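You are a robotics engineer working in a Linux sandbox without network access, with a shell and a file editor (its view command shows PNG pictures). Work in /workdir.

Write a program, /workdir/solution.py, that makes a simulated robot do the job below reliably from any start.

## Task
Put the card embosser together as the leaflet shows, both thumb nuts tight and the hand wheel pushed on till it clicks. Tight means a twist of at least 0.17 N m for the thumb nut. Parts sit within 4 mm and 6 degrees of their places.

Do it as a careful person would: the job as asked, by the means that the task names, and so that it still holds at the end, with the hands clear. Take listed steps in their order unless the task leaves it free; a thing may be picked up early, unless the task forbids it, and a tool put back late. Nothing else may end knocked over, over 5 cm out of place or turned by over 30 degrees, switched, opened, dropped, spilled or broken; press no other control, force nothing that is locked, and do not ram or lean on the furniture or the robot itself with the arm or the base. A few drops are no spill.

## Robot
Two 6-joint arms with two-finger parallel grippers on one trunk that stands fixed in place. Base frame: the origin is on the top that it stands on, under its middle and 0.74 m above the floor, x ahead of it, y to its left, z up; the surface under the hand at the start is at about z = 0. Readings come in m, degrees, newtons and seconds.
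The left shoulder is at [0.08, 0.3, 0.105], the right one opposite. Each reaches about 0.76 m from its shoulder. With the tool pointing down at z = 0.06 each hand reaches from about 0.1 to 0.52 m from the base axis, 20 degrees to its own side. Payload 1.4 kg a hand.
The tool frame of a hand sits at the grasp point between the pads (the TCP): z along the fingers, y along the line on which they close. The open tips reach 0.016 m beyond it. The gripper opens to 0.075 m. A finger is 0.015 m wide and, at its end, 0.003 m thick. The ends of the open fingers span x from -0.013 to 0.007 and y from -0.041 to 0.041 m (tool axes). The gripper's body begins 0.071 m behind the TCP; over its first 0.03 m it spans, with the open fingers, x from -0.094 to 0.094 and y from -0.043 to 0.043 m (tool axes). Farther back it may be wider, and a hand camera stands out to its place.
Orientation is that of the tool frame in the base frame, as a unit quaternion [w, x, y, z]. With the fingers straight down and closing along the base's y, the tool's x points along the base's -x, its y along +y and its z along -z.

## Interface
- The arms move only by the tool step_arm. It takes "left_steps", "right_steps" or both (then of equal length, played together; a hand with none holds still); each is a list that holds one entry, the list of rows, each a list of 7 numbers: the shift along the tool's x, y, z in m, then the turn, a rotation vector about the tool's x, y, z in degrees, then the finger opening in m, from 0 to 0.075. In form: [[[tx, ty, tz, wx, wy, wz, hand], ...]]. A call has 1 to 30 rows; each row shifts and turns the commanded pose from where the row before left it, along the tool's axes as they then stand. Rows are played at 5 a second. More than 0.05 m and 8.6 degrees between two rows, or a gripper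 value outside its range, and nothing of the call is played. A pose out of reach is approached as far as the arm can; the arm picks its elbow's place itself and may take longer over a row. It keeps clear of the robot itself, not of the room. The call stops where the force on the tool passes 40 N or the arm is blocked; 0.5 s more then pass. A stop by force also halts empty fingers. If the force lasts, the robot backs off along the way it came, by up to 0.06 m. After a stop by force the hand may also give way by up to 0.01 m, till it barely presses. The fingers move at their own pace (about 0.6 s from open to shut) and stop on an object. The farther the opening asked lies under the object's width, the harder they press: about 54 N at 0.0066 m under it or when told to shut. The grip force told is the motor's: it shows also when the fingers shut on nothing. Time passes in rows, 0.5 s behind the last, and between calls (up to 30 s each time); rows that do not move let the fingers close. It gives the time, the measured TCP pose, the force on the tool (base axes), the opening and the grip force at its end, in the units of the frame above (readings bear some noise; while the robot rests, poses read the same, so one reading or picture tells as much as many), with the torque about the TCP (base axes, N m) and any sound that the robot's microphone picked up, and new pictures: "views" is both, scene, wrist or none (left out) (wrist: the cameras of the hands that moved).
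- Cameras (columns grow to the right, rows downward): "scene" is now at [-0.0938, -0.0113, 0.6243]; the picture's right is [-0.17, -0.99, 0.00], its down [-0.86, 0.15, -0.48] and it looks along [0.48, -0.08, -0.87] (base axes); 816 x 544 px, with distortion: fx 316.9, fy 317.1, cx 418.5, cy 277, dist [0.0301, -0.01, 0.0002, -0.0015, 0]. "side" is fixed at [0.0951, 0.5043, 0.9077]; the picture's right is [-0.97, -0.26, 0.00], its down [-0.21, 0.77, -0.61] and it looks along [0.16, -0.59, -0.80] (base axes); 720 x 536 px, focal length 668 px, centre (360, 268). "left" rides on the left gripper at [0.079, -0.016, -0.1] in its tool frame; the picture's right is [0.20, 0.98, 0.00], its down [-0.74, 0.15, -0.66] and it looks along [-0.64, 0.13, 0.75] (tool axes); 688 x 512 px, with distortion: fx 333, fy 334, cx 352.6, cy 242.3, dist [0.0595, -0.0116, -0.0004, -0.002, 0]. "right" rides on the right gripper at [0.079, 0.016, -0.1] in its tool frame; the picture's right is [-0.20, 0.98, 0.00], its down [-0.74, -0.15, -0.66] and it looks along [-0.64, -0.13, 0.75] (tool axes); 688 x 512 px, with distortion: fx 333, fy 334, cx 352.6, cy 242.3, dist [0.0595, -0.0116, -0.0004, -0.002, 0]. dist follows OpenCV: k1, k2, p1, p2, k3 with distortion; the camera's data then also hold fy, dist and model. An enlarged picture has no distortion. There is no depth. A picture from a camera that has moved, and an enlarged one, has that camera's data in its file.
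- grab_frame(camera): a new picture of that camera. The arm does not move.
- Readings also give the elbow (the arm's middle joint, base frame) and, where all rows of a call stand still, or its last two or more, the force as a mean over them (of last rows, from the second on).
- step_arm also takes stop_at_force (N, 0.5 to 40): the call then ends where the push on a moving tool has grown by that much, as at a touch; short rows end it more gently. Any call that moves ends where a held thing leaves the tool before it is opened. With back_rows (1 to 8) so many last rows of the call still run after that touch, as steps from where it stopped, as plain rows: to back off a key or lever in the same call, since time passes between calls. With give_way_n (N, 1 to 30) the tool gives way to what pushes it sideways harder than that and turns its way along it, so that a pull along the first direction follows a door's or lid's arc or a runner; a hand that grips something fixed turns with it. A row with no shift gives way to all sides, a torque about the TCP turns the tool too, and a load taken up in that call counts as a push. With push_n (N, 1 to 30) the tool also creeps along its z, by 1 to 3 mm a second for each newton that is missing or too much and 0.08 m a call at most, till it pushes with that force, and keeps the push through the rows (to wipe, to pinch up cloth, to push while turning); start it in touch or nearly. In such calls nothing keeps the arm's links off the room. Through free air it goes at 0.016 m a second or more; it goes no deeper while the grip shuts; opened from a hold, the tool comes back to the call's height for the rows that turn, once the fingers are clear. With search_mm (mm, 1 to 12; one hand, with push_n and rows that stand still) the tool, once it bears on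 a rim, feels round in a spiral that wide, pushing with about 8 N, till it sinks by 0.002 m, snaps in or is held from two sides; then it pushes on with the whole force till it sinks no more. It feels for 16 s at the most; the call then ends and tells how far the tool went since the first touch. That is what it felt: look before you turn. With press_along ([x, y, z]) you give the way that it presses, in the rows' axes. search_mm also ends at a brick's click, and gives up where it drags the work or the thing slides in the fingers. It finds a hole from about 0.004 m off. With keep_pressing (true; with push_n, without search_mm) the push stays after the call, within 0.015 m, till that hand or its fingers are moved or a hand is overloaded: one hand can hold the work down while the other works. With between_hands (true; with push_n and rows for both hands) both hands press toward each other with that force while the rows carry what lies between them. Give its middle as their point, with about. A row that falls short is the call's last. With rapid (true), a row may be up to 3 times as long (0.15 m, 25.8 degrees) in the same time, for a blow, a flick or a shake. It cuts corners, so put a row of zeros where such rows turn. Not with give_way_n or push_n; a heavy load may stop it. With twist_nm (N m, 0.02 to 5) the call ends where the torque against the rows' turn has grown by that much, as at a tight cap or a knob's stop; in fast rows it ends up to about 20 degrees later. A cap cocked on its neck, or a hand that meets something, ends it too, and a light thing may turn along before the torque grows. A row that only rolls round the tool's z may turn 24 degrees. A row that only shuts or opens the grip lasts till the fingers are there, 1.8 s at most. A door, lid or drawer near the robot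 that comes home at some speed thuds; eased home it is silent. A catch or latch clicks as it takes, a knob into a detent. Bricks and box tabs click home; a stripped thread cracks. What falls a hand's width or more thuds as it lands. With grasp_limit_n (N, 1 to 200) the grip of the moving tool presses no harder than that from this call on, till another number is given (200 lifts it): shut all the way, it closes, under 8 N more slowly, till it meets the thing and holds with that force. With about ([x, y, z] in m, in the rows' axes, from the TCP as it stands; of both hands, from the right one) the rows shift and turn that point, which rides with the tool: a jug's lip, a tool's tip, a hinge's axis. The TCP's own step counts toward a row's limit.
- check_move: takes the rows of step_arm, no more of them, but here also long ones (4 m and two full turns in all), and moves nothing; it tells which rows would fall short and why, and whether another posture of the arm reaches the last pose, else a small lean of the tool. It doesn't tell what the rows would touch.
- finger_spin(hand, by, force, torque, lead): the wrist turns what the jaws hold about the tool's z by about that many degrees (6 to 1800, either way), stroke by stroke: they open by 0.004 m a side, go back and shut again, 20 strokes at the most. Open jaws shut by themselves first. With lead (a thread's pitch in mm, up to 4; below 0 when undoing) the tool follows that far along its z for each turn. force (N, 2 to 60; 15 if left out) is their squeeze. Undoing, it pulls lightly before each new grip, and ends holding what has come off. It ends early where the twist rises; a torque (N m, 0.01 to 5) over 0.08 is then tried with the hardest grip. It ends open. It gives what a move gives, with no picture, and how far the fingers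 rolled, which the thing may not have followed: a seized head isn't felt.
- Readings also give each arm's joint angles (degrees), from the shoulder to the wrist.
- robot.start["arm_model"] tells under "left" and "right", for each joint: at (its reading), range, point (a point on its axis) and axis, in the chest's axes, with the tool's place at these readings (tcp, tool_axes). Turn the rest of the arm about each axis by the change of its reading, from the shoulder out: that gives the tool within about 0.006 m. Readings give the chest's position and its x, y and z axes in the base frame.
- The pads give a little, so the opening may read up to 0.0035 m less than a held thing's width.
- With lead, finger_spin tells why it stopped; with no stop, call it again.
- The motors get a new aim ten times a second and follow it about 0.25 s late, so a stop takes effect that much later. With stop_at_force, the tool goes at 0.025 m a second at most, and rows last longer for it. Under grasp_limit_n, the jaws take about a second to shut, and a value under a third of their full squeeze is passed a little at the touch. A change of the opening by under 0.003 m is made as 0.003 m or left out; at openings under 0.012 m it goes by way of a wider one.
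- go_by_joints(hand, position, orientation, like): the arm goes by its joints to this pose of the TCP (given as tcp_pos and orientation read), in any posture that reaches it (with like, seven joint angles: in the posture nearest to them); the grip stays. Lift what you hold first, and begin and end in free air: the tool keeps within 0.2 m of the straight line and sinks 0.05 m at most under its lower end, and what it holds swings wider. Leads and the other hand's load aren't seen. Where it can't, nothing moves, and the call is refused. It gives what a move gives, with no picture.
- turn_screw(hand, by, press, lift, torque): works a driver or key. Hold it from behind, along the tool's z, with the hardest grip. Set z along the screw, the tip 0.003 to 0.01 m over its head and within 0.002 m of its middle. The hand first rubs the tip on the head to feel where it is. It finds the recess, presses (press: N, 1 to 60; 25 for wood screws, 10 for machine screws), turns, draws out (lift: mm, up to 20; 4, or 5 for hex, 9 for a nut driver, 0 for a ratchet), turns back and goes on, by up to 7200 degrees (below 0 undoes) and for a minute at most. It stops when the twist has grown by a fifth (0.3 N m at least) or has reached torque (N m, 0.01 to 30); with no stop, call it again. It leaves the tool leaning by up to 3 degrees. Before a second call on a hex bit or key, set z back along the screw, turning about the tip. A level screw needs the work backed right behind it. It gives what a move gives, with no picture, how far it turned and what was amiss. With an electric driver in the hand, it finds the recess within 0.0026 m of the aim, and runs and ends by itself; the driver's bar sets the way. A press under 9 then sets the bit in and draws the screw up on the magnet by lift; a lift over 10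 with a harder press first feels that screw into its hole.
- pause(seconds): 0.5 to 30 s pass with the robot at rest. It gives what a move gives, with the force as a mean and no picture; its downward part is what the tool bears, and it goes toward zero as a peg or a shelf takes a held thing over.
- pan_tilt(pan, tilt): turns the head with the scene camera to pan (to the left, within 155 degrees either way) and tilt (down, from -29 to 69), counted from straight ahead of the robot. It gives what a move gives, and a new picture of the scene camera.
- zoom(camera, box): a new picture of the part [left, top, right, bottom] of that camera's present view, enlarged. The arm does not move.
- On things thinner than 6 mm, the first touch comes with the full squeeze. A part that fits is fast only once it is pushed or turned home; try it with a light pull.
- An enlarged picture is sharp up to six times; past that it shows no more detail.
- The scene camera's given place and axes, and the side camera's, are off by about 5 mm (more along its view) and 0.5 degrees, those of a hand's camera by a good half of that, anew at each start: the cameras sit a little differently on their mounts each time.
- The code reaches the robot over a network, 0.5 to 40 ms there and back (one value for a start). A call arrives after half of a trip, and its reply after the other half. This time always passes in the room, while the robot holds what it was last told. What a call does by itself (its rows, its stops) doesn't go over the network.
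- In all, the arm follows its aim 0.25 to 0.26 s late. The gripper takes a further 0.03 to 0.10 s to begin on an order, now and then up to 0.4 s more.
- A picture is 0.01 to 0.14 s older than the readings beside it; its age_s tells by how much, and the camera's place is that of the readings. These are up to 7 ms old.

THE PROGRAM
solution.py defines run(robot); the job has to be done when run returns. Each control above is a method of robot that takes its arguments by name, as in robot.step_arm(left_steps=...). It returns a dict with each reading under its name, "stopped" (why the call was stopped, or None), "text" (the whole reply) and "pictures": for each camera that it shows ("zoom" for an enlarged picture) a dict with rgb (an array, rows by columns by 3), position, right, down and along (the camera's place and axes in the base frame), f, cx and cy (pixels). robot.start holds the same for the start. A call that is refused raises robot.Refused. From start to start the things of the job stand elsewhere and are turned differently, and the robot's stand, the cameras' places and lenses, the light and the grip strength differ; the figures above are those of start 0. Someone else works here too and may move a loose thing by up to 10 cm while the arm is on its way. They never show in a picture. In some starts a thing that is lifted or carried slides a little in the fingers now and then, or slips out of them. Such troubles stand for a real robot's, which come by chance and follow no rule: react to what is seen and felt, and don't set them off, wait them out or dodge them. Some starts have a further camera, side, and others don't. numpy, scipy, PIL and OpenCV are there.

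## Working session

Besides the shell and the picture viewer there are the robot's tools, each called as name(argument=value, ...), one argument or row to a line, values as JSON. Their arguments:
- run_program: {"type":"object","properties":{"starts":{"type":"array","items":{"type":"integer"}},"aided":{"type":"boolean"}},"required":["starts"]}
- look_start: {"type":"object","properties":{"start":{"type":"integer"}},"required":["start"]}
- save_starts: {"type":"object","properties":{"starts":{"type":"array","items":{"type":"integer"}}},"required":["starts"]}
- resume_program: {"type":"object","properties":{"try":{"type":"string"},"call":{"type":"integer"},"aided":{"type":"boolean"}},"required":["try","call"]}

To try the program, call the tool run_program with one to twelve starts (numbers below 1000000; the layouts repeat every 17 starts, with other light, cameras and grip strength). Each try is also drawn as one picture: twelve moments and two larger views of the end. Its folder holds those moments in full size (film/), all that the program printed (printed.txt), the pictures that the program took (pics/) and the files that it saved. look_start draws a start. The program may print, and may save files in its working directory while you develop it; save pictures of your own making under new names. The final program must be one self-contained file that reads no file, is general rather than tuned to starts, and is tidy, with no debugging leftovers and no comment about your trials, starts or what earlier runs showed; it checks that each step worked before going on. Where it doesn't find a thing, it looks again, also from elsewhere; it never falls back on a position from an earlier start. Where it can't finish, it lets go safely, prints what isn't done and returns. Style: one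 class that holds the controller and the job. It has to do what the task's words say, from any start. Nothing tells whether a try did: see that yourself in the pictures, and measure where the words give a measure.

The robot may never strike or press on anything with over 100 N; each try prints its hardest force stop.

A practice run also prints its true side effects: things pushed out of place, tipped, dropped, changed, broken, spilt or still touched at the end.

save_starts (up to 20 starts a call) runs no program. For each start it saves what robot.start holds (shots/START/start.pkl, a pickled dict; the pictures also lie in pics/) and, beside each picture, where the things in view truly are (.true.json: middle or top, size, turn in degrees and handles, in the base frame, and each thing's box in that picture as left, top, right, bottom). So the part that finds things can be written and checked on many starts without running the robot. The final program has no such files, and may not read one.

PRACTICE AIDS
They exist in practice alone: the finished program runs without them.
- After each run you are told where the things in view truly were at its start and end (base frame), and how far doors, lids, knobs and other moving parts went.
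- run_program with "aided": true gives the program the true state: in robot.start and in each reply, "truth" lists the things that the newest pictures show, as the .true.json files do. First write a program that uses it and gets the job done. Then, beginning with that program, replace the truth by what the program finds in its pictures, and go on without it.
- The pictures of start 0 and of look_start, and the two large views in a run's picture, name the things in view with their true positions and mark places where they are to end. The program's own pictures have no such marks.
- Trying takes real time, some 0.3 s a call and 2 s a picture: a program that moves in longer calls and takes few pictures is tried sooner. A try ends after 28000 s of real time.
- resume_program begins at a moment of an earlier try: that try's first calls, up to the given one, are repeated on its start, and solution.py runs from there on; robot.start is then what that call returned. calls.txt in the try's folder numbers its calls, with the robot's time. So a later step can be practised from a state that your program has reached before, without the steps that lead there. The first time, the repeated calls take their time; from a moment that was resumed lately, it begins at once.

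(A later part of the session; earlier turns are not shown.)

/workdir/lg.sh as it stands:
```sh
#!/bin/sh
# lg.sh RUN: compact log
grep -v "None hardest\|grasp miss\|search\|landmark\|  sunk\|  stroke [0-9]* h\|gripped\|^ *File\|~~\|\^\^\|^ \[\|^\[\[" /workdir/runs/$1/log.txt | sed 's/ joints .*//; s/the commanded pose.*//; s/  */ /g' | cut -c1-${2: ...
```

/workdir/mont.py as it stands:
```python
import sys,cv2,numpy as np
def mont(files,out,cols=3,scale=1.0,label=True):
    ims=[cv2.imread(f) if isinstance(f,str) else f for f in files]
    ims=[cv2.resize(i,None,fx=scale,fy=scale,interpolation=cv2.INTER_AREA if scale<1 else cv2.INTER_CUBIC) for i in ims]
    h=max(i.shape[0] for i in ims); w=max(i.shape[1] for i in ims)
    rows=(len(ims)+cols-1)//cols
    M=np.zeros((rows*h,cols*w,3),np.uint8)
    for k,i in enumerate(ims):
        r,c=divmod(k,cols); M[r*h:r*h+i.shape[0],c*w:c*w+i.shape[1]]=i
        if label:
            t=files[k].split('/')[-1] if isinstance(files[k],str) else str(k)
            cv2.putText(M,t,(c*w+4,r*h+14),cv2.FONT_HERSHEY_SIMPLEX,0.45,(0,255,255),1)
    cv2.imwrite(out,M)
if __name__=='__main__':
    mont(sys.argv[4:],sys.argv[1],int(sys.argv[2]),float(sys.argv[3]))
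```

run_program(
  starts=[130,131,132,133,134,135,136,137,138,139,140,141],
)

```text
start 130: the program ran to its end; ended at 2397 s after 861 calls; force stops 0; side effects: none; picture: runs/050_start130/film.png
truly, at the start (base frame, m): rubber roller middle [0.383, -0.305, 0.022], turned 171.0 degrees; fluted roller middle [0.443, -0.325, 0.022], turned 171.0 degrees; bearing block middle [0.257, -0.301, 0.016], turned -99.0 degrees; pressure block middle [0.21, -0.294, 0.015], turned -99.0 degrees; bearing block middle [0.249, -0.346, 0.016], turned -99.0 degrees; pressure block middle [0.203, -0.338, 0.015], turned -99.0 degrees; bridge plate middle [0.322, -0.26, 0.018], turned -99.0 degrees; feed table middle [0.238, -0.215, 0.03], turned -99.0 degrees; thumb nut middle [0.244, -0.391, 0.013], turned -99.0 degrees; thumb nut middle [0.194, -0.383, 0.013], turned -99.0 degrees; hand wheel middle [0.301, -0.386, 0.032], turned -9.0 degrees; parts board middle [0.333, -0.302, 0.007], turned -99.0 degrees; tie ribbon middle [0.364, 0.105, 0.001]; leaflet middle [0.634, -0.27, 0.133], turned -90.0 degrees; leaflet middle [0.634, 0.16, 0.133], turned -90.0 degrees; leaflet middle [0.634, 0.59, 0.133], turned -90.0 degrees
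truly, at the end (base frame, m): rubber roller middle [0.38, -0.056, 0.046], turned 0.0 degrees; fluted roller middle [0.38, -0.067, 0.078], turned -180.0 degrees; bearing block middle [0.38, -0.005, 0.062], turned -90.0 degrees; pressure block middle [0.38, -0.125, 0.093], turned -90.0 degrees; bearing block middle [0.38, -0.125, 0.062], turned -90.0 degrees; pressure block middle [0.38, -0.005, 0.093], turned -90.0 degrees; bridge plate middle [0.381, -0.065, 0.106], turned -90.0 degrees; feed table middle [0.325, -0.065, 0.038], turned -90.0 degrees; thumb nut middle [0.363, -0.125, 0.117], turned -128.0 degrees; thumb nut middle [0.397, -0.005, 0.117], turned -131.0 degrees; hand wheel middle [0.38, 0.016, 0.046], turned -180.0 degrees; tie ribbon middle [0.364, 0.105, 0.001]; parts board middle [0.333, -0.302, 0.007], turned -99.0 degrees; leaflet middle [0.634, 0.59, 0.133], turned -90.0 degrees; leaflet middle [0.634, 0.16, 0.133], turned -90.0 degrees; leaflet middle [0.634, -0.27, 0.133], turned -90.0 degrees
== call 861 t 2397 real 2238 end unfitted []

start 131: the program ran to its end; ended at 1882 s after 745 calls; force stops 0; side effects: none; picture: runs/050_start131/film.png
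truly, at the start (base frame, m): rubber roller middle [0.412, -0.283, 0.022], turned 178.0 degrees; fluted roller middle [0.475, -0.295, 0.022], turned 178.0 degrees; bearing block middle [0.287, -0.295, 0.016], turned -92.0 degrees; pressure block middle [0.24, -0.293, 0.015], turned -92.0 degrees; bearing block middle [0.285, -0.339, 0.016], turned -92.0 degrees; pressure block middle [0.238, -0.338, 0.015], turned -92.0 degrees; bridge plate middle [0.347, -0.245, 0.018], turned -92.0 degrees; feed table middle [0.258, -0.211, 0.03], turned -92.0 degrees; thumb nut middle [0.285, -0.386, 0.013], turned -92.0 degrees; thumb nut middle [0.235, -0.383, 0.013], turned -92.0 degrees; hand wheel middle [0.341, -0.373, 0.032], turned -2.0 degrees; parts board middle [0.363, -0.286, 0.007], turned -92.0 degrees; tie ribbon middle [0.364, 0.105, 0.001]; leaflet middle [0.634, -0.27, 0.133], turned -90.0 degrees; leaflet middle [0.634, 0.16, 0.133], turned -90.0 degrees; leaflet middle [0.634, 0.59, 0.133], turned -90.0 degrees
truly, at the end (base frame, m): rubber roller middle [0.38, -0.056, 0.046], turned -180.0 degrees; fluted roller middle [0.38, -0.067, 0.078], turned -180.0 degrees; bearing block middle [0.38, -0.125, 0.062], turned -90.0 degrees; pressure block middle [0.38, -0.005, 0.093], turned -90.0 degrees; bearing block middle [0.38, -0.005, 0.062], turned -90.0 degrees; pressure block middle [0.38, -0.125, 0.093], turned -90.0 degrees; bridge plate middle [0.38, -0.064, 0.106], turned -90.0 degrees; feed table middle [0.326, -0.065, 0.038], turned -90.0 degrees; thumb nut middle [0.363, -0.125, 0.117], turned -113.0 degrees; thumb nut middle [0.238, -0.106, 0.012], turned 90.0 degrees; hand wheel middle [0.341, -0.373, 0.032], turned -2.0 degrees; tie ribbon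 middle [0.364, 0.105, 0.001]; parts board middle [0.363, -0.286, 0.007], turned -92.0 degrees; leaflet middle [0.634, 0.59, 0.133], turned -90.0 degrees; leaflet middle [0.634, 0.16, 0.133], turned -90.0 degrees; leaflet middle [0.634, -0.27, 0.133], turned -90.0 degrees
== call 745 t 1882 real 1967 end unfitted ['thumb nut', 'hand wheel']

start 132: the program ran to its end; ended at 1729 s after 625 calls; force stops 0; side effects: none; picture: runs/050_start132/film.png
truly, at the start (base frame, m): rubber roller middle [0.371, -0.221, 0.022], turned -179.0 degrees; fluted roller middle [0.434, -0.23, 0.022], turned -179.0 degrees; bearing block middle [0.246, -0.239, 0.016], turned -89.0 degrees; pressure block middle [0.199, -0.24, 0.015], turned -89.0 degrees; bearing block middle [0.247, -0.284, 0.016], turned -89.0 degrees; pressure block middle [0.2, -0.285, 0.015], turned -89.0 degrees; bridge plate middle [0.304, -0.187, 0.018], turned -89.0 degrees; feed table middle [0.213, -0.158, 0.03], turned -89.0 degrees; thumb nut middle [0.249, -0.33, 0.013], turned -89.0 degrees; thumb nut middle [0.199, -0.331, 0.013], turned -89.0 degrees; hand wheel middle [0.305, -0.315, 0.032], turned 1.0 degrees; parts board middle [0.322, -0.226, 0.007], turned -89.0 degrees; leaflet middle [0.584, -0.22, 0.133], turned -90.0 degrees; tie ribbon middle [0.314, 0.155, 0.001]; leaflet middle [0.584, 0.21, 0.133], turned -90.0 degrees; leaflet middle [0.584, 0.64, 0.133], turned -90.0 degrees
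truly, at the end (base frame, m): rubber roller middle [0.33, -0.006, 0.046], turned 0.0 degrees; fluted roller middle [0.33, -0.017, 0.078], turned -180.0 degrees; bearing block middle [0.33, 0.045, 0.062], turned -90.0 degrees; pressure block middle [0.33, -0.075, 0.093], turned -90.0 degrees; bearing block middle [0.33, -0.075, 0.062], turned -90.0 degrees; pressure block middle [0.33, 0.045, 0.093], turned -91.0 degrees; bridge plate middle [0.33, -0.015, 0.106], turned -90.0 degrees; feed table middle [0.276, -0.015, 0.038], turned -90.0 degrees; thumb nut middle [0.347, 0.045, 0.117], turned -125.0 degrees; thumb nut middle [0.313, -0.075, 0.117], turned -56.0 degrees; hand wheel middle [0.33, 0.066, 0.046], turned -180.0 degrees; tie ribbon middle [0.314, 0.155, 0.001]; leaflet middle [0.584, 0.21, 0.133], turned -90.0 degrees; parts board middle [0.322, -0.226, 0.007], turned -89.0 degrees; leaflet middle [0.584, 0.64, 0.133], turned -90.0 degrees; leaflet middle [0.584, -0.22, 0.133], turned -90.0 degrees
== call 625 t 1728 real 1204 end unfitted []

start 133: the program ran to its end; ended at 2483 s after 879 calls; force stops 0; side effects: none; picture: runs/050_start133/film.png
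truly, at the start (base frame, m): rubber roller middle [0.37, -0.283, 0.022], turned -179.0 degrees; fluted roller middle [0.433, -0.291, 0.022], turned -179.0 degrees; bearing block middle [0.245, -0.303, 0.016], turned -89.0 degrees; pressure block middle [0.198, -0.304, 0.015], turned -89.0 degrees; bearing block middle [0.246, -0.348, 0.016], turned -89.0 degrees; pressure block middle [0.199, -0.349, 0.015], turned -89.0 degrees; bridge plate middle [0.302, -0.249, 0.018], turned -89.0 degrees; feed table middle [0.211, -0.222, 0.03], turned -89.0 degrees; thumb nut middle [0.249, -0.394, 0.013], turned -89.0 degrees; thumb nut middle [0.199, -0.395, 0.013], turned -89.0 degrees; hand wheel middle [0.305, -0.377, 0.032], turned 1.0 degrees; parts board middle [0.321, -0.289, 0.007], turned -89.0 degrees; leaflet middle [0.584, -0.22, 0.133], turned -90.0 degrees; tie ribbon middle [0.314, 0.155, 0.001]; leaflet middle [0.584, 0.21, 0.133], turned -90.0 degrees; leaflet middle [0.584, 0.64, 0.133], turned -90.0 degrees
truly, at the end (base frame, m): rubber roller middle [0.33, -0.006, 0.046], turned 0.0 degrees; fluted roller middle [0.33, -0.017, 0.078], turned 180.0 degrees; bearing block middle [0.33, 0.045, 0.062], turned 90.0 degrees; pressure block middle [0.33, 0.045, 0.093], turned 90.0 degrees; bearing block middle [0.33, -0.075, 0.062], turned -90.0 degrees; pressure block middle [0.33, -0.075, 0.093], turned -90.0 degrees; bridge plate middle [0.33, -0.015, 0.106], turned -89.0 degrees; feed table middle [0.276, -0.015, 0.038], turned -90.0 degrees; thumb nut middle [0.313, -0.075, 0.117], turned 174.0 degrees; thumb nut middle [0.347, 0.045, 0.117], turned -22.0 degrees; hand wheel middle [0.33, 0.066, 0.046], turned -180.0 degrees; tie ribbon middle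 [0.314, 0.155, 0.001]; leaflet middle [0.584, 0.21, 0.133], turned -90.0 degrees; leaflet middle [0.584, 0.64, 0.133], turned -90.0 degrees; parts board middle [0.321, -0.29, 0.007], turned -89.0 degrees; leaflet middle [0.584, -0.22, 0.133], turned -90.0 degrees
== call 879 t 2483 real 2458 end unfitted []

start 134: the program ran to its end; ended at 1724 s after 594 calls; force stops 0; side effects: none; picture: runs/050_start134/film.png
truly, at the start (base frame, m): rubber roller middle [0.406, -0.321, 0.022], turned 179.0 degrees; fluted roller middle [0.468, -0.331, 0.022], turned 179.0 degrees; bearing block middle [0.28, -0.336, 0.016], turned -91.0 degrees; pressure block middle [0.233, -0.335, 0.015], turned -91.0 degrees; bearing block middle [0.28, -0.381, 0.016], turned -91.0 degrees; pressure block middle [0.233, -0.38, 0.015], turned -91.0 degrees; bridge plate middle [0.339, -0.285, 0.018], turned -91.0 degrees; feed table middle [0.249, -0.254, 0.03], turned -91.0 degrees; thumb nut middle [0.281, -0.427, 0.013], turned -91.0 degrees; thumb nut middle [0.231, -0.426, 0.013], turned -91.0 degrees; hand wheel middle [0.337, -0.413, 0.032], turned -1.0 degrees; parts board middle [0.356, -0.325, 0.007], turned -91.0 degrees; tie ribbon middle [0.364, 0.105, 0.001]; leaflet middle [0.634, -0.27, 0.133], turned -90.0 degrees; leaflet middle [0.634, 0.16, 0.133], turned -90.0 degrees; leaflet middle [0.634, 0.59, 0.133], turned -90.0 degrees
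truly, at the end (base frame, m): rubber roller middle [0.38, -0.056, 0.046], turned 180.0 degrees; fluted roller middle [0.38, -0.067, 0.078], turned -180.0 degrees; bearing block middle [0.38, -0.005, 0.062], turned -90.0 degrees; pressure block middle [0.38, -0.005, 0.093], turned -90.0 degrees; bearing block middle [0.38, -0.125, 0.062], turned -90.0 degrees; pressure block middle [0.38, -0.125, 0.093], turned -90.0 degrees; bridge plate middle [0.381, -0.065, 0.106], turned -90.0 degrees; feed table middle [0.326, -0.066, 0.038], turned -90.0 degrees; thumb nut middle [0.375, -0.187, 0.007], turned -119.0 degrees; thumb nut middle [0.363, -0.125, 0.117], turned -144.0 degrees; hand wheel middle [0.337, -0.417, 0.032], turned 3.0 degrees; tie ribbon middle [0.364, 0.105, 0.001]; leaflet middle [0.634, 0.59, 0.133], turned -90.0 degrees; parts board middle [0.357, -0.327, 0.007], turned -91.0 degrees; leaflet middle [0.634, 0.16, 0.133], turned -90.0 degrees; leaflet middle [0.634, -0.27, 0.133], turned -90.0 degrees
== call 594 t 1724 real 2141 end unfitted ['thumb nut', 'hand wheel']

start 135: the program ran to its end; ended at 3207 s after 1326 calls; force stops 0; side effects: none; picture: runs/050_start135/film.png
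truly, at the start (base frame, m): rubber roller middle [0.413, -0.316, 0.022], turned -179.0 degrees; fluted roller middle [0.476, -0.325, 0.022], turned -179.0 degrees; bearing block middle [0.288, -0.335, 0.016], turned -89.0 degrees; pressure block middle [0.241, -0.336, 0.015], turned -89.0 degrees; bearing block middle [0.289, -0.38, 0.016], turned -89.0 degrees; pressure block middle [0.242, -0.381, 0.015], turned -89.0 degrees; bridge plate middle [0.345, -0.282, 0.018], turned -89.0 degrees; feed table middle [0.255, -0.254, 0.03], turned -89.0 degrees; thumb nut middle [0.291, -0.426, 0.013], turned -89.0 degrees; thumb nut middle [0.241, -0.427, 0.013], turned -89.0 degrees; hand wheel middle [0.347, -0.41, 0.032], turned 1.0 degrees; parts board middle [0.364, -0.322, 0.007], turned -89.0 degrees; tie ribbon middle [0.364, 0.105, 0.001]; leaflet middle [0.634, -0.27, 0.133], turned -90.0 degrees; leaflet middle [0.634, 0.16, 0.133], turned -90.0 degrees; leaflet middle [0.634, 0.59, 0.133], turned -90.0 degrees
truly, at the end (base frame, m): rubber roller middle [0.38, -0.055, 0.046], turned 0.0 degrees; fluted roller middle [0.38, -0.065, 0.078], turned -180.0 degrees; bearing block middle [0.38, -0.125, 0.062], turned -90.0 degrees; pressure block middle [0.218, -0.116, 0.009], turned 94.0 degrees; bearing block middle [0.38, -0.005, 0.062], turned -90.0 degrees; pressure block middle [0.38, -0.125, 0.093], turned -90.0 degrees; bridge plate middle [0.345, -0.282, 0.018], turned -89.0 degrees; feed table middle [0.326, -0.066, 0.038], turned -90.0 degrees; thumb nut middle [0.291, -0.426, 0.013], turned -89.0 degrees; thumb nut middle [0.241, -0.427, 0.013], turned -89.0 degrees; hand wheel middle [0.347, -0.41, 0.032], turned 1.0 degrees; tie ribbon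 middle [0.364, 0.105, 0.001]; leaflet middle [0.634, 0.59, 0.133], turned -90.0 degrees; parts board middle [0.364, -0.322, 0.007], turned -89.0 degrees; leaflet middle [0.634, 0.16, 0.133], turned -90.0 degrees; leaflet middle [0.634, -0.27, 0.133], turned -90.0 degrees
== call 1326 t 3207 real 2572 end unfitted ['pressure block', 'pressure block']

start 136: the program ran to its end; ended at 1805 s after 671 calls; force stops 0; side effects: none; picture: runs/050_start136/film.png
truly, at the start (base frame, m): rubber roller middle [0.409, -0.305, 0.022], turned 172.0 degrees; fluted roller middle [0.47, -0.324, 0.022], turned 172.0 degrees; bearing block middle [0.282, -0.304, 0.016], turned -98.0 degrees; pressure block middle [0.236, -0.297, 0.015], turned -98.0 degrees; bearing block middle [0.276, -0.348, 0.016], turned -98.0 degrees; pressure block middle [0.229, -0.341, 0.015], turned -98.0 degrees; bridge plate middle [0.347, -0.261, 0.018], turned -98.0 degrees; feed table middle [0.263, -0.218, 0.03], turned -98.0 degrees; thumb nut middle [0.271, -0.394, 0.013], turned -98.0 degrees; thumb nut middle [0.222, -0.387, 0.013], turned -98.0 degrees; hand wheel middle [0.329, -0.387, 0.032], turned -8.0 degrees; parts board middle [0.359, -0.303, 0.007], turned -98.0 degrees; tie ribbon middle [0.364, 0.105, 0.001]; leaflet middle [0.634, -0.27, 0.133], turned -90.0 degrees; leaflet middle [0.634, 0.16, 0.133], turned -90.0 degrees; leaflet middle [0.634, 0.59, 0.133], turned -90.0 degrees
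truly, at the end (base frame, m): rubber roller middle [0.38, -0.056, 0.046], turned 0.0 degrees; fluted roller middle [0.38, -0.063, 0.078], turned 180.0 degrees; bearing block middle [0.38, -0.005, 0.062], turned -90.0 degrees; pressure block middle [0.38, -0.125, 0.093], turned -90.0 degrees; bearing block middle [0.38, -0.125, 0.062], turned -90.0 degrees; pressure block middle [0.38, -0.005, 0.093], turned -90.0 degrees; bridge plate middle [0.38, -0.065, 0.106], turned -91.0 degrees; feed table middle [0.326, -0.065, 0.038], turned -90.0 degrees; thumb nut middle [0.397, -0.005, 0.117], turned -58.0 degrees; thumb nut middle [0.363, -0.125, 0.117], turned -132.0 degrees; hand wheel middle [0.38, 0.016, 0.046], turned 180.0 degrees; tie ribbon middle [0.364, 0.105, 0.001]; parts board middle [0.359, -0.303, 0.007], turned -98.0 degrees; leaflet middle [0.634, 0.59, 0.133], turned -90.0 degrees; leaflet middle [0.634, 0.16, 0.133], turned -90.0 degrees; leaflet middle [0.634, -0.27, 0.133], turned -90.0 degrees
== call 671 t 1805 real 1241 end unfitted []

start 137: the program ran to its end; ended at 2098 s after 749 calls; force stops 0; side effects: none; picture: runs/050_start137/film.png
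truly, at the start (base frame, m): rubber roller middle [0.406, -0.261, 0.022], turned -179.0 degrees; fluted roller middle [0.469, -0.27, 0.022], turned -179.0 degrees; bearing block middle [0.281, -0.28, 0.016], turned -89.0 degrees; pressure block middle [0.234, -0.281, 0.015], turned -89.0 degrees; bearing block middle [0.281, -0.325, 0.016], turned -89.0 degrees; pressure block middle [0.234, -0.326, 0.015], turned -89.0 degrees; bridge plate middle [0.338, -0.227, 0.018], turned -89.0 degrees; feed table middle [0.247, -0.199, 0.03], turned -89.0 degrees; thumb nut middle [0.284, -0.371, 0.013], turned -89.0 degrees; thumb nut middle [0.234, -0.372, 0.013], turned -89.0 degrees; hand wheel middle [0.34, -0.355, 0.032], turned 1.0 degrees; parts board middle [0.356, -0.267, 0.007], turned -89.0 degrees; tie ribbon middle [0.364, 0.105, 0.001]; leaflet middle [0.634, -0.27, 0.133], turned -90.0 degrees; leaflet middle [0.634, 0.16, 0.133], turned -90.0 degrees; leaflet middle [0.634, 0.59, 0.133], turned -90.0 degrees
truly, at the end (base frame, m): rubber roller middle [0.38, -0.056, 0.046], turned 0.0 degrees; fluted roller middle [0.38, -0.067, 0.078], turned -180.0 degrees; bearing block middle [0.38, -0.125, 0.062], turned -90.0 degrees; pressure block middle [0.38, -0.125, 0.093], turned -90.0 degrees; bearing block middle [0.38, -0.005, 0.062], turned -90.0 degrees; pressure block middle [0.38, -0.005, 0.093], turned -90.0 degrees; bridge plate middle [0.381, -0.064, 0.106], turned -90.0 degrees; feed table middle [0.326, -0.065, 0.038], turned -90.0 degrees; thumb nut middle [0.397, -0.005, 0.117], turned -109.0 degrees; thumb nut middle [0.363, -0.125, 0.117], turned -128.0 degrees; hand wheel middle [0.38, 0.016, 0.046], turned -180.0 degrees; tie ribbon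 middle [0.364, 0.105, 0.001]; parts board middle [0.355, -0.267, 0.007], turned -89.0 degrees; leaflet middle [0.634, 0.59, 0.133], turned -90.0 degrees; leaflet middle [0.634, 0.16, 0.133], turned -90.0 degrees; leaflet middle [0.634, -0.27, 0.133], turned -90.0 degrees
== call 749 t 2098 real 1534 end unfitted []

start 138: the program ran to its end; ended at 2113 s after 753 calls; force stops 0; side effects: none; picture: runs/050_start138/film.png
truly, at the start (base frame, m): rubber roller middle [0.351, -0.272, 0.022], turned -173.0 degrees; fluted roller middle [0.415, -0.273, 0.022], turned -173.0 degrees; bearing block middle [0.229, -0.305, 0.016], turned -83.0 degrees; pressure block middle [0.182, -0.311, 0.015], turned -83.0 degrees; bearing block middle [0.235, -0.349, 0.016], turned -83.0 degrees; pressure block middle [0.188, -0.355, 0.015], turned -83.0 degrees; bridge plate middle [0.28, -0.246, 0.018], turned -83.0 degrees; feed table middle [0.187, -0.228, 0.03], turned -83.0 degrees; thumb nut middle [0.243, -0.395, 0.013], turned -83.0 degrees; thumb nut middle [0.193, -0.401, 0.013], turned -83.0 degrees; hand wheel middle [0.296, -0.373, 0.032], turned 7.0 degrees; parts board middle [0.303, -0.283, 0.007], turned -83.0 degrees; leaflet middle [0.584, -0.22, 0.133], turned -90.0 degrees; tie ribbon middle [0.314, 0.155, 0.001]; leaflet middle [0.584, 0.21, 0.133], turned -90.0 degrees; leaflet middle [0.584, 0.64, 0.133], turned -90.0 degrees
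truly, at the end (base frame, m): rubber roller middle [0.33, -0.006, 0.046], turned 0.0 degrees; fluted roller middle [0.33, -0.014, 0.078], turned 180.0 degrees; bearing block middle [0.33, 0.045, 0.062], turned 90.0 degrees; pressure block middle [0.33, 0.045, 0.093], turned 90.0 degrees; bearing block middle [0.33, -0.075, 0.062], turned -90.0 degrees; pressure block middle [0.33, -0.075, 0.093], turned -90.0 degrees; bridge plate middle [0.33, -0.015, 0.106], turned -90.0 degrees; feed table middle [0.276, -0.015, 0.038], turned -90.0 degrees; thumb nut middle [0.313, -0.075, 0.117], turned 169.0 degrees; thumb nut middle [0.347, 0.045, 0.117], turned -118.0 degrees; hand wheel middle [0.33, 0.066, 0.046], turned -180.0 degrees; tie ribbon middle [0.314, 0.155, 0.001]; leaflet middle [0.584, 0.21, 0.133], turned -90.0 degrees; leaflet middle [0.584, 0.64, 0.133], turned -90.0 degrees; parts board middle [0.302, -0.285, 0.007], turned -83.0 degrees; leaflet middle [0.584, -0.22, 0.133], turned -90.0 degrees
== call 753 t 2113 real 1996 end unfitted []

start 139: the program ran to its end; ended at 2162 s after 786 calls; force stops 0; side effects: none; picture: runs/050_start139/film.png
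truly, at the start (base frame, m): rubber roller middle [0.395, -0.267, 0.022], turned -170.0 degrees; fluted roller middle [0.459, -0.266, 0.022], turned -170.0 degrees; bearing block middle [0.275, -0.305, 0.016], turned -80.0 degrees; pressure block middle [0.228, -0.313, 0.015], turned -80.0 degrees; bearing block middle [0.282, -0.349, 0.016], turned -80.0 degrees; pressure block middle [0.236, -0.357, 0.015], turned -80.0 degrees; bridge plate middle [0.323, -0.244, 0.018], turned -80.0 degrees; feed table middle [0.229, -0.229, 0.03], turned -80.0 degrees; thumb nut middle [0.292, -0.394, 0.013], turned -80.0 degrees; thumb nut middle [0.243, -0.403, 0.013], turned -80.0 degrees; hand wheel middle [0.345, -0.37, 0.032], turned 10.0 degrees; parts board middle [0.348, -0.28, 0.007], turned -80.0 degrees; tie ribbon middle [0.364, 0.105, 0.001]; leaflet middle [0.634, -0.27, 0.133], turned -90.0 degrees; leaflet middle [0.634, 0.16, 0.133], turned -90.0 degrees; leaflet middle [0.634, 0.59, 0.133], turned -90.0 degrees
truly, at the end (base frame, m): rubber roller middle [0.38, -0.056, 0.046], turned 0.0 degrees; fluted roller middle [0.38, -0.066, 0.078], turned -180.0 degrees; bearing block middle [0.38, -0.005, 0.062], turned -90.0 degrees; pressure block middle [0.38, -0.005, 0.093], turned 90.0 degrees; bearing block middle [0.38, -0.125, 0.062], turned -90.0 degrees; pressure block middle [0.38, -0.125, 0.093], turned -90.0 degrees; bridge plate middle [0.381, -0.065, 0.106], turned -90.0 degrees; feed table middle [0.326, -0.066, 0.038], turned -90.0 degrees; thumb nut middle [0.363, -0.125, 0.117], turned -99.0 degrees; thumb nut middle [0.397, -0.005, 0.117], turned 169.0 degrees; hand wheel middle [0.38, 0.016, 0.046], turned 0.0 degrees; tie ribbon middle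 [0.364, 0.105, 0.001]; parts board middle [0.348, -0.28, 0.007], turned -80.0 degrees; leaflet middle [0.634, 0.59, 0.133], turned -90.0 degrees; leaflet middle [0.634, 0.16, 0.133], turned -90.0 degrees; leaflet middle [0.634, -0.27, 0.133], turned -90.0 degrees
== call 786 t 2162 real 1862 end unfitted []

start 140: the program ran to its end; ended at 1273 s after 417 calls; force stops 0; side effects: none; picture: runs/050_start140/film.png
truly, at the start (base frame, m): rubber roller middle [0.392, -0.296, 0.022], turned -168.0 degrees; fluted roller middle [0.455, -0.293, 0.022], turned -168.0 degrees; bearing block middle [0.273, -0.339, 0.016], turned -78.0 degrees; pressure block middle [0.227, -0.348, 0.015], turned -78.0 degrees; bearing block middle [0.282, -0.383, 0.016], turned -78.0 degrees; pressure block middle [0.236, -0.392, 0.015], turned -78.0 degrees; bridge plate middle [0.319, -0.276, 0.018], turned -78.0 degrees; feed table middle [0.224, -0.265, 0.03], turned -78.0 degrees; thumb nut middle [0.293, -0.427, 0.013], turned -78.0 degrees; thumb nut middle [0.244, -0.438, 0.013], turned -78.0 degrees; hand wheel middle [0.345, -0.401, 0.032], turned 12.0 degrees; parts board middle [0.344, -0.311, 0.007], turned -78.0 degrees; tie ribbon middle [0.364, 0.105, 0.001]; leaflet middle [0.634, -0.27, 0.133], turned -90.0 degrees; leaflet middle [0.634, 0.16, 0.133], turned -90.0 degrees; leaflet middle [0.634, 0.59, 0.133], turned -90.0 degrees
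truly, at the end (base frame, m): rubber roller middle [0.38, -0.056, 0.046], turned -180.0 degrees; fluted roller middle [0.38, -0.067, 0.078], turned 180.0 degrees; bearing block middle [0.38, -0.005, 0.062], turned -90.0 degrees; pressure block middle [0.38, -0.005, 0.093], turned -90.0 degrees; bearing block middle [0.38, -0.125, 0.062], turned -90.0 degrees; pressure block middle [0.38, -0.125, 0.093], turned -90.0 degrees; bridge plate middle [0.386, -0.233, 0.013], turned 116.0 degrees; feed table middle [0.326, -0.065, 0.038], turned -90.0 degrees; thumb nut middle [0.293, -0.427, 0.013], turned -78.0 degrees; thumb nut middle [0.244, -0.438, 0.013], turned -78.0 degrees; hand wheel middle [0.345, -0.401, 0.032], turned 12.0 degrees; tie ribbon middle [0.364, 0.105, 0.001]; parts board middle [0.344, -0.311, 0.007], turned -78.0 degrees; leaflet middle [0.634, 0.59, 0.133], turned -90.0 degrees; leaflet middle [0.634, 0.16, 0.133], turned -90.0 degrees; leaflet middle [0.634, -0.27, 0.133], turned -90.0 degrees
== call 417 t 1273 real 1865 end unfitted ['bridge plate', 'thumb nut']

start 141: the program ran to its end; ended at 2084 s after 783 calls; force stops 0; side effects: none; picture: runs/050_start141/film.png
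truly, at the start (base frame, m): rubber roller middle [0.361, -0.277, 0.022], turned 178.0 degrees; fluted roller middle [0.424, -0.288, 0.022], turned 178.0 degrees; bearing block middle [0.236, -0.29, 0.016], turned -92.0 degrees; pressure block middle [0.189, -0.288, 0.015], turned -92.0 degrees; bearing block middle [0.234, -0.335, 0.016], turned -92.0 degrees; pressure block middle [0.188, -0.333, 0.015], turned -92.0 degrees; bridge plate middle [0.295, -0.24, 0.018], turned -92.0 degrees; feed table middle [0.206, -0.207, 0.03], turned -92.0 degrees; thumb nut middle [0.235, -0.381, 0.013], turned -92.0 degrees; thumb nut middle [0.185, -0.379, 0.013], turned -92.0 degrees; hand wheel middle [0.292, -0.368, 0.032], turned -2.0 degrees; parts board middle [0.312, -0.28, 0.007], turned -92.0 degrees; leaflet middle [0.584, -0.22, 0.133], turned -90.0 degrees; tie ribbon middle [0.314, 0.155, 0.001]; leaflet middle [0.584, 0.21, 0.133], turned -90.0 degrees; leaflet middle [0.584, 0.64, 0.133], turned -90.0 degrees
truly, at the end (base frame, m): rubber roller middle [0.33, -0.006, 0.046], turned 0.0 degrees; fluted roller middle [0.33, -0.017, 0.078], turned -180.0 degrees; bearing block middle [0.33, -0.075, 0.062], turned -90.0 degrees; pressure block middle [0.33, -0.075, 0.093], turned 90.0 degrees; bearing block middle [0.33, 0.045, 0.062], turned -90.0 degrees; pressure block middle [0.33, 0.045, 0.093], turned -90.0 degrees; bridge plate middle [0.331, -0.014, 0.106], turned -90.0 degrees; feed table middle [0.276, -0.015, 0.038], turned -90.0 degrees; thumb nut middle [0.313, -0.075, 0.117], turned -142.0 degrees; thumb nut middle [0.347, 0.045, 0.117], turned -22.0 degrees; hand wheel middle [0.33, 0.066, 0.046], turned 0.0 degrees; tie ribbon middle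 [0.314, 0.155, 0.001]; leaflet middle [0.584, 0.21, 0.133], turned -90.0 degrees; leaflet middle [0.584, 0.64, 0.133], turned -90.0 degrees; parts board middle [0.312, -0.28, 0.007], turned -92.0 degrees; leaflet middle [0.584, -0.22, 0.133], turned -90.0 degrees
== call 783 t 2084 real 1684 end unfitted []
```

```bash
cd /workdir && cat > dr.sh <<'E'
#!/bin/sh
# dr.sh RUN: from the last DROP on
./lg.sh $1 ${2:-170} | tac | sed '/DROP\|left the tool/q' | tac | grep -v "votes\|moored" | head -${3:-45}
E
chmod +x dr.sh; grep -c DROP runs/050_*/log.txt | tr '\n' ' '; echo; ./dr.sh 050_start131; echo; ./dr.sh 050_start134 170 24
```

```text
runs/050_start130/log.txt:3 runs/050_start131/log.txt:3 runs/050_start132/log.txt:1 runs/050_start133/log.txt:2 runs/050_start134/log.txt:2 runs/050_start135/log.txt:3 runs/050_start136/log.txt:2 runs/050_start137/log.txt:1 runs/050_start138/log.txt:3 runs/050_start139/log.txt:3 runs/050_start140/log.txt:2 runs/050_start141/log.txt:3 
 ! 611 step_arm stopped in row 5 (right hand): the held thing left the tool; 
Trouble: the thumb nut has left the fingers.
== call 615 t 1575 real 1538 thumb nut
 plan thumb nut ease -99.0 False [ 242.3 -102.5 11.7] [-35.6 85. -40.6]
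 stage 3.4 ('[ 248.5 -101.9 26.4] [-3.8 -5.3 -3. ]', '[ 232.3 -104. 12.6] [ 0.3 90. -0.3]', '[ 238.5 -104. 27.2] [-0. -5. -0.3]')
== call 643 t 1658 real 1690 thumb nut
 plan thumb nut ease -99.0 False [ 230.4 -103. 13.9] [-0.2 90.5 0.2]
 stage 4.0 ('[ 238. -102.9 28.5] [0. 0.5 0.3]', '[ 232.3 -104. 12.6] [ 0.3 90. -0.3]', '[ 239.8 -104. 27.3] [-0. -0. -0.3]')
== call 663 t 1702 real 1753 thumb nut
 plan thumb nut ease -99.0 False [ 230.6 -106.7 13.9] [-0.2 90.6 0.2]
 stage 4.0 ('[ 238.2 -106.7 28.5] [-0. 0.6 0.3]', '[ 232.3 -104. 12.6] [ 0.3 90. -0.3]', '[ 239.8 -104. 27.3] [-0. -0. -0.3]')
== call 683 t 1746 real 1817 thumb nut
 plan thumb nut ease -99.0 False [ 230. -106.5 13.9] [-0.1 90.6 0.1]
 stage 4.0 ('[ 237.7 -106.5 28.5] [0. 0.6 0.1]', '[ 232.3 -104. 12.6] [ 0.3 90. -0.3]', '[ 239.8 -104. 27.3] [-0. -0. -0.3]')
== call 703 t 1790 real 1874 thumb nut
 plan thumb nut ease -99.0 False [ 230.7 -106.3 13.7] [ 0.2 90.7 -0.1]
 stage 4.0 ('[ 238.3 -106.4 28.3] [ 0. 0.7 -0.2]', '[ 232.3 -104. 12.6] [ 0.3 90. -0.3]', '[ 239.8 -104. 27.3] [-0. -0. -0.3]')
== call 723 t 1833 real 1922 thumb nut
 plan thumb nut ease -99.0 False [ 230.5 -107.5 13.9] [-0.1 90.6 0.1]
 stage 4.0 ('[ 238.2 -107.5 28.5] [0. 0.6 0.1]', '[ 232.3 -104. 12.6] [ 0.3 90. -0.3]', '[ 239.8 -104. 27.3] [-0. -0. -0.3]')
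Trouble: the thumb nut can't be fitted.
Not fitted: thumb nut, hand wheel.
== call 745 t 1882 real 1967 end

 DROP 428 thumb nut [ 18.3 -74.6 132.2] [ 0.8 -14.8 -48.1]
 ! 429 step_arm None heard: thud
Trouble: dropped on purpose.
== call 433 t 1106 real 824 thumb nut
 plan thumb nut ease 0.2 [-3. 0. 20.8] [ 0. -15. 0.] [ 378.1 -185.6 -3.5] [-0.4 0.2 0. ]
 stage 0.4 ('[ 376.1 -185.4 17.5] [-0.4 -9.8 0. ]', '[237.4 -99. 1.4] [-11.8 3.1 150.1]', '[236.3 -98.3 22.5] [ 1.3 -0.3 150.5]')
Trouble: the fingers don't get to the thumb nut.
== call 454 t 1189 real 920 thumb nut
 plan thumb nut ease -0.9 [-3. 0. 20.8] [ 0. -15. 0.] [ 374.1 -185.7 -3.2] [ -0.1 -0.1 164.6]
 stage -0.6 ('[ 372.1 -185.2 17.8] [ -1.3 -10. -15.4]', '[237.4 -99. 1.4] [-11.8 3.1 150.1]', '[236.3 -98.3 22.5] [ 1.3 -0.3 150.5]')
Trouble: the fingers don't get to the thumb nut.
== call 473 t 1262 real 1124 thumb nut
 plan thumb nut ease 2.0 [-3. 0. 20.8] [ 0. -15. 0.] [ 372.4 -186.2 2.6] [-0. 0.2 -0. ]
== call 479 t 1275 real 1141 thumb nut
 plan thumb nut ease 0.1 [-3. 0. 20.8] [ 0. -15. 0.] [ 375.2 -184.4 -1.3] [ 0.1 1. -0. ]
 stage 1.9 ('[ 374.5 -184.4 19.9] [ 0.1 -4. -0. ]', '[236.5 -98.4 -0.1] [0. 0. 0.5]', '[235.4 -98.4 21.1] [ 0. -5. 0.5]')
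== call 481 t 1289 real 1172 thumb nut
 plan thumb nut ease -2.4 [-3. 0. 20.8] [ 0. -15. 0.] [ 376.1 -185.7 -6.2] [ 0.2 0.6 -0. ]
 stage -0.6 ('[ 375.3 -185.8 14.9] [ 0.2 -4.4 -0. ]', '[236.5 -98.4 -0.1] [0. 0. 0.5]', '[235.4 -98.4 21.1] [ 0. -5. 0.5]')
Trouble: the fingers don't get to the thumb nut.
== call 496 t 1353 real 1363 thumb nut
 plan thumb nut ease -1.9 [-3. 0. 20.8] [ 0. -15. 0.] [ 371.7 -186. -3.9] [ 0.1 0.2 58.9]
 stage -0.3 ('[ 370.8 -185.7 17.3] [ -0.8 -4.8 -16.1]', '[236.5 -98.4 -0.1] [0. 0. 0.5]', '[235.4 -98.4 21.1] [ 0. -5. 0.5]')
Trouble: the fingers don't get to the thumb nut.
```

```bash
cd /workdir && ./dr.sh 050_start135 170 50; echo; ./dr.sh 050_start140 170 24
```

```text
 ! 1102 step_arm stopped in row 13 (right hand): the held thing left the tool; 
Trouble: the pressure block has left the fingers.
== call 1106 t 2665 real 2249 pressure block
 plan pressure block ease -0.3 [-0. 0. 25.7] [ 0. -0. 0.] [ 213.8 -120. 12. ] [ 5.9 -179.9 0.3]
 stage -0.3 ('[ 211.8 -120.1 19.5] [ 0.1 -9.9 3.8]', '[ 231.3 -104.5 0. ] [0. 0. 0.]', '[ 229.2 -104.5 25.6] [ 0. -10. 0.]')
 line up 1127 height 4.5 off [-1.31 0.82 0.15]
 line up 1129 height 5.5 off [0.21 0.93 0.13]
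 line up 1131 height 5.4 off [-0.13 -0.35 0.18]
 shaken 1.2 in 1.2
 shaken 1.7 in 1.1
 seen in 0.5
 line up 1141 height 3.7 off [ 1.15 -0.35 0.09]
 line up 1143 height 3.5 off [-0.6 -1. 0.09]
 line up 1145 height 7.0 off [-0.33 0.87 0.13]
 line up 1147 height 5.9 off [-0.64 0.7 0.11]
 line up 1149 height 4.9 off [0.12 0.67 0.09]
 line up 1151 height 4.1 off [0.01 0.11 0.14]
 shaken 1.2 in 1.1
 shaken 1.7 in 1.2
 seen in 0.6
 line up 1161 height 4.6 off [-1.78 -0.06 0.17]
 line up 1163 height 5.8 off [1.07 0.22 0.14]
 shaken 1.2 in 1.3
 shaken 1.7 in 1.2
 seen in 0.6
 line up 1173 height 2.6 off [ 0.31 -0.56 0.06]
 line up 1175 height 6.6 off [ 1. -0.05 0.17]
 shaken 1.2 in 1.3
 shaken 1.7 in 0.9
 seen in 0.9
 line up 1185 height 3.3 off [-1.78 0.54 0.23]
 line up 1187 height 3.7 off [0.4 0.4 0.19]
 line up 1189 height 5.3 off [-0.85 0.88 0.21]
 line up 1191 height 5.6 off [-0.73 0.6 0.22]
 line up 1193 height 6.2 off [ 0.87 -0.82 0.12]
 line up 1195 height 4.3 off [-0.2 -0.7 0.11]
 line up 1197 height 4.5 off [ 0.01 -0.32 0.11]
 shaken 1.2 in 1.3
 shaken 1.7 in 1.4
 seen in 0.7
Trouble: the pressure block won't go in.
== call 1216 t 2934 real 2413 pressure block
 plan pressure block ease -0.8 [-4. 0. 25.] [ 0. -20. 0.] [ 212.6 -122. 12.6] [ 8. -179.8 0.4]
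 stage -0.8 ('[ 210.6 -122.2 20.1] [ 0.2 -9.9 5.1]', '[ 231.3 -104.5 0. ] [0. 0. 0.]', '[ 229.2 -104.5 25.6] [ 0. -10. 0.]')
 line up 1235 height 3.8 off [-1.73 -0.58 0.15]
 line up 1237 height 4.5 off [ 0.53 -0.93 0.08]
 line up 1239 height 6.5 off [ 0.62 -0.24 0.1 ]
 shaken 1.2 in 0.2
 shaken 1.7 in 0.4
 seen in -0.4

 DROP 276 bridge plate [ -6.9 -109.8 168.5] [-0.3 -5.4 7.4]
Trouble: dropped on purpose.
== call 281 t 661 real 591 bridge plate
 plan bridge plate ease 4.0 [ -0. -21.3 13.1] [ 15.7 -15.7 89. ] [377.6 -32.3 114.6] [-0.3 -0.2 0.7]
 see 291 bridge plate NONE
== call 291 t 702 real 688 bridge plate
 plan bridge plate ease -0.4 [ -0. -21.3 13.1] [ 15.7 -15.7 89. ] [471.7 -65.9 31. ] [ -0.2 -12.8 1.3]
 stage -1.8 ('[469.2 -86.4 44.2] [ 1.7 -21.5 92.1]', '[238.4 -42.6 -0.3] [ 0. 0. -0.1]', '[238.4 -63.1 13.1] [ 11.8 -11.8 89.3]')
 see 301 bridge plate NONE
== call 301 t 753 real 786 bridge plate
 plan bridge plate ease 4.0 [ -0. -21.3 13.1] [ 15.7 -15.7 89. ] [376.3 -41.5 116.4] [-0.2 -0. 1.5]
 see 311 bridge plate NONE
== call 311 t 793 real 835 bridge plate
 plan bridge plate ease -0.7 [ -0. -20.5 13.4] [ 11.8 -11.8 89.4] [479.8 -69.4 23.4] [ -0.1 -16. 1.4]
 stage -1.6 ('[476.5 -89.1 36.6] [ -4.7 -20.3 91.9]', '[238.3 -97.6 -0.3] [ 0. 0. -0.1]', '[ 238.2 -117.3 13.3] [ 7.8 -7.9 89.6]')
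 see 321 bridge plate NONE
== call 321 t 839 real 904 bridge plate
 plan bridge plate ease 4.0 [ -0. -21.3 13.1] [ 15.7 -15.7 89. ] [379.4 -43.2 112.2] [-0.3 1.1 1.5]
 see 331 bridge plate NONE
== call 331 t 883 real 992 bridge plate
 plan bridge plate ease 4.0 [ -0. -20.5 13.4] [ 11.8 -11.8 89.4] [478.5 -68.9 22. ] [ -0.4 -10. 1.3]
 see 341 bridge plate NONE
== call 341 t 928 real 1108 bridge plate
 plan bridge plate ease 3.2 [ -0. -20.5 13.4] [ 11.8 -11.8 89.4] [470. -66.1 29.8] [-0.7 -7.2 0.9]
```

```bash
cd /workdir && grep -n "DROP\|left the tool" runs/050_start135/log.txt | cut -c1-150; ./lg.sh 050_start135 170 | grep -v "line up\|shaken\|votes\|moored" | sed -n '/DROP.*pressure/,$p' | head -70; ls runs/050_start135/o11[0-3]*.jpg runs/050_start134/o4[3-5]*.jpg runs/050_start140/o28*.jpg | sed 's#runs/050_start##' | tr '\n' ' '
```

```text
57:  DROP 83 bearing block [ -2.8 -58.4 119.1] [0.3 0.4 0.3]
122:  DROP 226 pressure block [  1.7 -58.  122.2] [-0.4 -0.6  0.5]
150:  ! 281 step_arm stopped in row 7 (right hand): the held thing left the tool; the commanded pose is now the measured one heard: thud | stopped in 
368:  DROP 797 pressure block [-146.4  -31.   120.1] [ 1.4 -0.1  3.8]
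502:  ! 1102 step_arm stopped in row 13 (right hand): the held thing left the tool; the commanded pose is now the measured one heard: thud | stopped i
 DROP 226 pressure block [ 1.7 -58. 122.2] [-0.4 -0.6 0.5]
Trouble: dropped on purpose.
== call 231 t 563 real 532 pressure block
 see 239 pressure block NONE
 see 250 pressure block NONE
 plan pressure block ease -4.2 [-2. 0. 25.5] [ 0. -10. 0.] [ 233.7 -343.1 2.8] [-0. -0. 0.6]
 stage -0.4 ('[ 233.7 -344.3 25.9] [ 3.9 3.9 -89.3]', '[ 231.3 -104.5 0. ] [0. 0. 0.]', '[ 231.3 -103.2 23.2] [-3.9 3.9 90. ]')
== call 271 t 678 real 726 pressure block
 plan pressure block ease 2.6 [-2. 0. 25.5] [ 0. -10. 0.] [ 229.1 -106.5 -1.6] [-0. -0. 0.2]
 ! 281 step_arm stopped in row 7 (right hand): the held thing left the tool; 
Trouble: the pressure block has left the fingers.
== call 285 t 704 real 740 pressure block
 plan pressure block ease 2.3 [-2. 0. 25.5] [ 0. -10. 0.] [ 235.9 -100.2 -3.9] [ 0.2 0.3 -176.9]
 seen in 0.8
 seen in 0.6
 seen in 1.0
 seen in 0.8
 seen in 1.0
Trouble: the pressure block won't go in.
== call 379 t 917 real 892 pressure block
 plan pressure block ease 1.4 [-2. 0. 25.5] [ 0. -10. 0.] [ 231.5 -104.1 -4.2] [-0.1 0.2 3.7]
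 seen in 0.5
 seen in 0.5
 seen in 0.5
 seen in 0.7
 seen in 0.7
Trouble: the pressure block won't go in.
== call 469 t 1119 real 1047 pressure block
 plan pressure block ease 1.2 [-4. 0. 25.] [ 0. -20. 0.] [ 230.1 -106.5 -5.1] [ 0.3 -0.6 -175.9]
 seen in -0.6
 seen in -0.2
 seen in -0.5
 seen in -0.5
 seen in -0.5
Trouble: the pressure block won't go in.
== call 575 t 1378 real 1248 pressure block
 plan pressure block ease 0.2 [-2. 0. 25.5] [ 0. -10. 0.] [ 229.2 -105.6 -5.2] [-0.2 -0.1 3.8]
 stage 0.2 ('[ 227.1 -105.7 20.3] [ 0.2 -10.1 3.8]', '[ 231.3 -104.5 0. ] [0. 0. 0.]', '[ 229.2 -104.5 25.6] [ 0. -10. 0.]')
 seen in 0.8
 seen in 0.8
 seen in 1.7
 seen in 0.8
 seen in 0.7
Trouble: the pressure block won't go in.
== call 681 t 1641 real 1463 pressure block
 plan pressure block ease 1.0 [-0. 0. 25.7] [ 0. -0. 0.] [ 226.1 -105.2 12.5] [ -6. 179.9 0.1]
 stage 1.0 ('[ 224. -105.3 20. ] [ 0.4 -10. 3.8]', '[ 231.3 -104.5 0. ] [0. 0. 0.]', '[ 229.2 -104.5 25.6] [ 0. -10. 0.]')
 seen in 0.6
 seen in 0.6
 seen in 0.5
 seen in 0.5
 seen in 0.7
Trouble: the pressure block won't go in.
== call 783 t 1890 real 1695 pressure block
 plan pressure block ease 0.4 [-4. 0. 25.] [ 0. -20. 0.] [ 223.2 -108.1 13. ] [ -8.1 179.8 -0. ]
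 stage 0.4 ('[ 221.2 -108.2 20.6] [ 0.4 -10.1 5.1]', '[ 231.3 -104.5 0. ] [0. 0. 0.]', '[ 229.2 -104.5 25.6] [ 0. -10. 0.]')
 DROP 797 pressure block [-146.4 -31. 120.1] [ 1.4 -0.1 3.8]
 ! 798 step_arm None heard: thud
Trouble: dropped on purpose.
== call 802 t 1930 real 1742 pressure block
 plan pressure block ease 0.4 [-4. 0. 25.] [ 0. -20. 0.] [ 223.5 -105.8 12.1] [ -6.6 179.9 0. ]
 stage 0.4 ('[ 221.4 -105.9 19.6] [ 0.4 -10. 4.2]', '[ 231.3 -104.5 0. ] [0. 0. 0.]', '[ 229.2 -104.5 25.6] [ 0. -10. 0.]')
 seen in -0.1
 seen in -0.4
 seen in -0.4
 seen in -0.2
 seen in -0.3
Trouble: the pressure block won't go in.
== call 890 t 2126 real 1910 pressure block
 plan pressure block ease -1.0 [-2. 0. 25.5] [ 0. -10. 0.] [ 223.6 -110.2 -5.2] [ 0.4 -0.4 -175.4]
134/o436.jpg 134/o438.jpg 134/o439.jpg 134/o441.jpg 134/o444.jpg 134/o446.jpg 134/o448.jpg 134/o451.jpg 134/o457.jpg 134/o458.jpg 135/o1109.jpg 135/o111.jpg 135/o1110.jpg 135/o1112.jpg 135/o1115.jpg 135/o1117.jpg 135/o1119.jpg 135/o1124.jpg 135/o1127.jpg 135/o1129.jpg 135/o113.jpg 135/o1131.jpg 135/o1137.jpg 140/o284.jpg 140/o286.jpg 140/o288.jpg 140/o289.jpg 
```

```bash
cd /workdir && sed -n '/DROP 276/,/call 311/p' runs/050_start140/log.txt | grep search | cut -c1-150;  sed -n '/DROP 226/,/call 271/p' runs/050_start135/log.txt | grep "search\|see" | cut -c1-150; sed -n '/DROP 428/,/call 473/p' runs/050_start134/log.txt | grep "search\|see\|grasp" | cut -c1-150; python3 mont.py v/a.png 4 0.5 runs/050_start140/o{284,286,288,289,291,296,298,299}.jpg runs/050_start135/o{234,236,238,239}.jpg runs/050_start134/o{439,441,444,448}.jpg
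```

```text
   search 284 bridge plate 24.9s None
   search 286 bridge plate 23.6s None
   search 288 bridge plate 29.7s match 0.79 colour 0.74 share 0.66 [381.7 -32.3 113.6] [-0.6 -0.1 -1.1]
   search 289 bridge plate 2.3s match 0.75 colour 1.00 share 0.58 [366.1 -24.5 132.5] [-0.7  4.4  0.2]
   search 291 bridge plate 2.4s None
   search 294 bridge plate 26.9s None
   search 296 bridge plate 8.6s None
   search 298 bridge plate 26.7s match 0.82 colour 1.00 share 0.81 [487.1 -69.3  16.8] [-1.1 -7.3 -2.6]
   search 299 bridge plate 2.6s match 0.81 colour 1.00 share 0.56 [471.7 -65.9  31.1] [ -0.2 -12.8   1.3]
   search 301 bridge plate 1.1s None
   search 304 bridge plate 8.2s None
   search 306 bridge plate 15.5s None
   search 308 bridge plate 9.3s match 0.77 colour 0.81 share 0.75 [382.2 -47.3 112.4] [-0.8  0.2 -1.8]
   search 309 bridge plate 1.7s match 0.82 colour 1.00 share 0.73 [385.3 -43.8 110.9] [-0.5  5.6  1.2]
   search 311 bridge plate 1.3s None
   search 234 pressure block 17.0s None
   search 236 pressure block 20.1s None
   search 238 pressure block 19.0s match 0.82 colour 1.00 share 0.64 [ 451.3 -180.5   17.3] [ 13.  100.4  89.1]
   see 239 pressure block NONE
   search 239 pressure block 4.1s None
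   search 241 pressure block 8.2s None
   search 243 pressure block 12.2s None
   search 245 pressure block 0.1s None
   search 247 pressure block 0.0s None
   search 249 pressure block 6.3s match 0.77 colour 0.73 share 1.00 [ 245.  -314.6   18.4] [ 92.5 -49.4 -81.7]
   see 250 pressure block NONE
   search 250 pressure block 5.7s match 0.79 colour 1.00 share 1.00 [ 235.5 -323.4   19.7] [24.1 88.  20.6]
   search 252 pressure block 4.9s match 1.00 colour 1.00 share 0.82 [ 232.5 -343.1    1.4] [-1.4  0.7  1.2]
   search 271 pressure block 1.3s match 1.00 colour 1.00 share 1.00 [ 229.1 -106.5   -1.5] [ 0.  -0.   0.2]
   search 436 thumb nut 14.5s None
   search 438 thumb nut 7.4s match 0.80 colour 1.00 share 1.00 [ 377.8 -186.6   -3.8] [-0.4 -0.9  0. ]
   search 439 thumb nut 1.5s match 1.00 colour 1.00 share 1.00 [ 377.9 -185.7   -3.1] [-0.6  1.9  0. ]
   search 441 thumb nut 1.9s match 0.99 colour 1.00 share 1.00 [ 376.  -185.    -3.7] [0.3 2.2 0. ]
  grasp miss [ 0.2  0.3 -6.7] [-0.2  0.8 -0.3]
  grasp miss [ 0.1  0.3 -6.7] [-0.2  0.1 -0.2]
  grasp miss [-0.2  0.3 -6.5] [-0.1  0.1 -0.1]
  grasp miss [-0.4  0.2 -6.5] [-0.2 -0.1 -0.2]
   search 457 thumb nut 3.3s match 0.75 colour 0.98 share 1.00 [ 372.  -190.3    3.2] [  5.1  36.4 161.2]
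   search 458 thumb nut 3.0s match 0.99 colour 1.00 share 1.00 [ 372.8 -185.7    1.1] [-1.8  2.1 -0. ]
   search 460 thumb nut 2.4s match 0.97 colour 1.00 share 1.00 [ 374.5 -185.1   -2.5] [ 0.   2.9 -0. ]
  grasp miss [ 2.2 -3.8 -5.1] [-0.8  1.7  0.2]
  grasp miss [ 2.8 -2.7 -5.4] [ 1.5  0.7 -0.7]
  grasp miss [ 3.4 -3.  -7.1] [0.3 0.7 0. ]
  grasp miss [ 3.5 -2.8 -7.5] [ 0.2  1.  -0.2]
```

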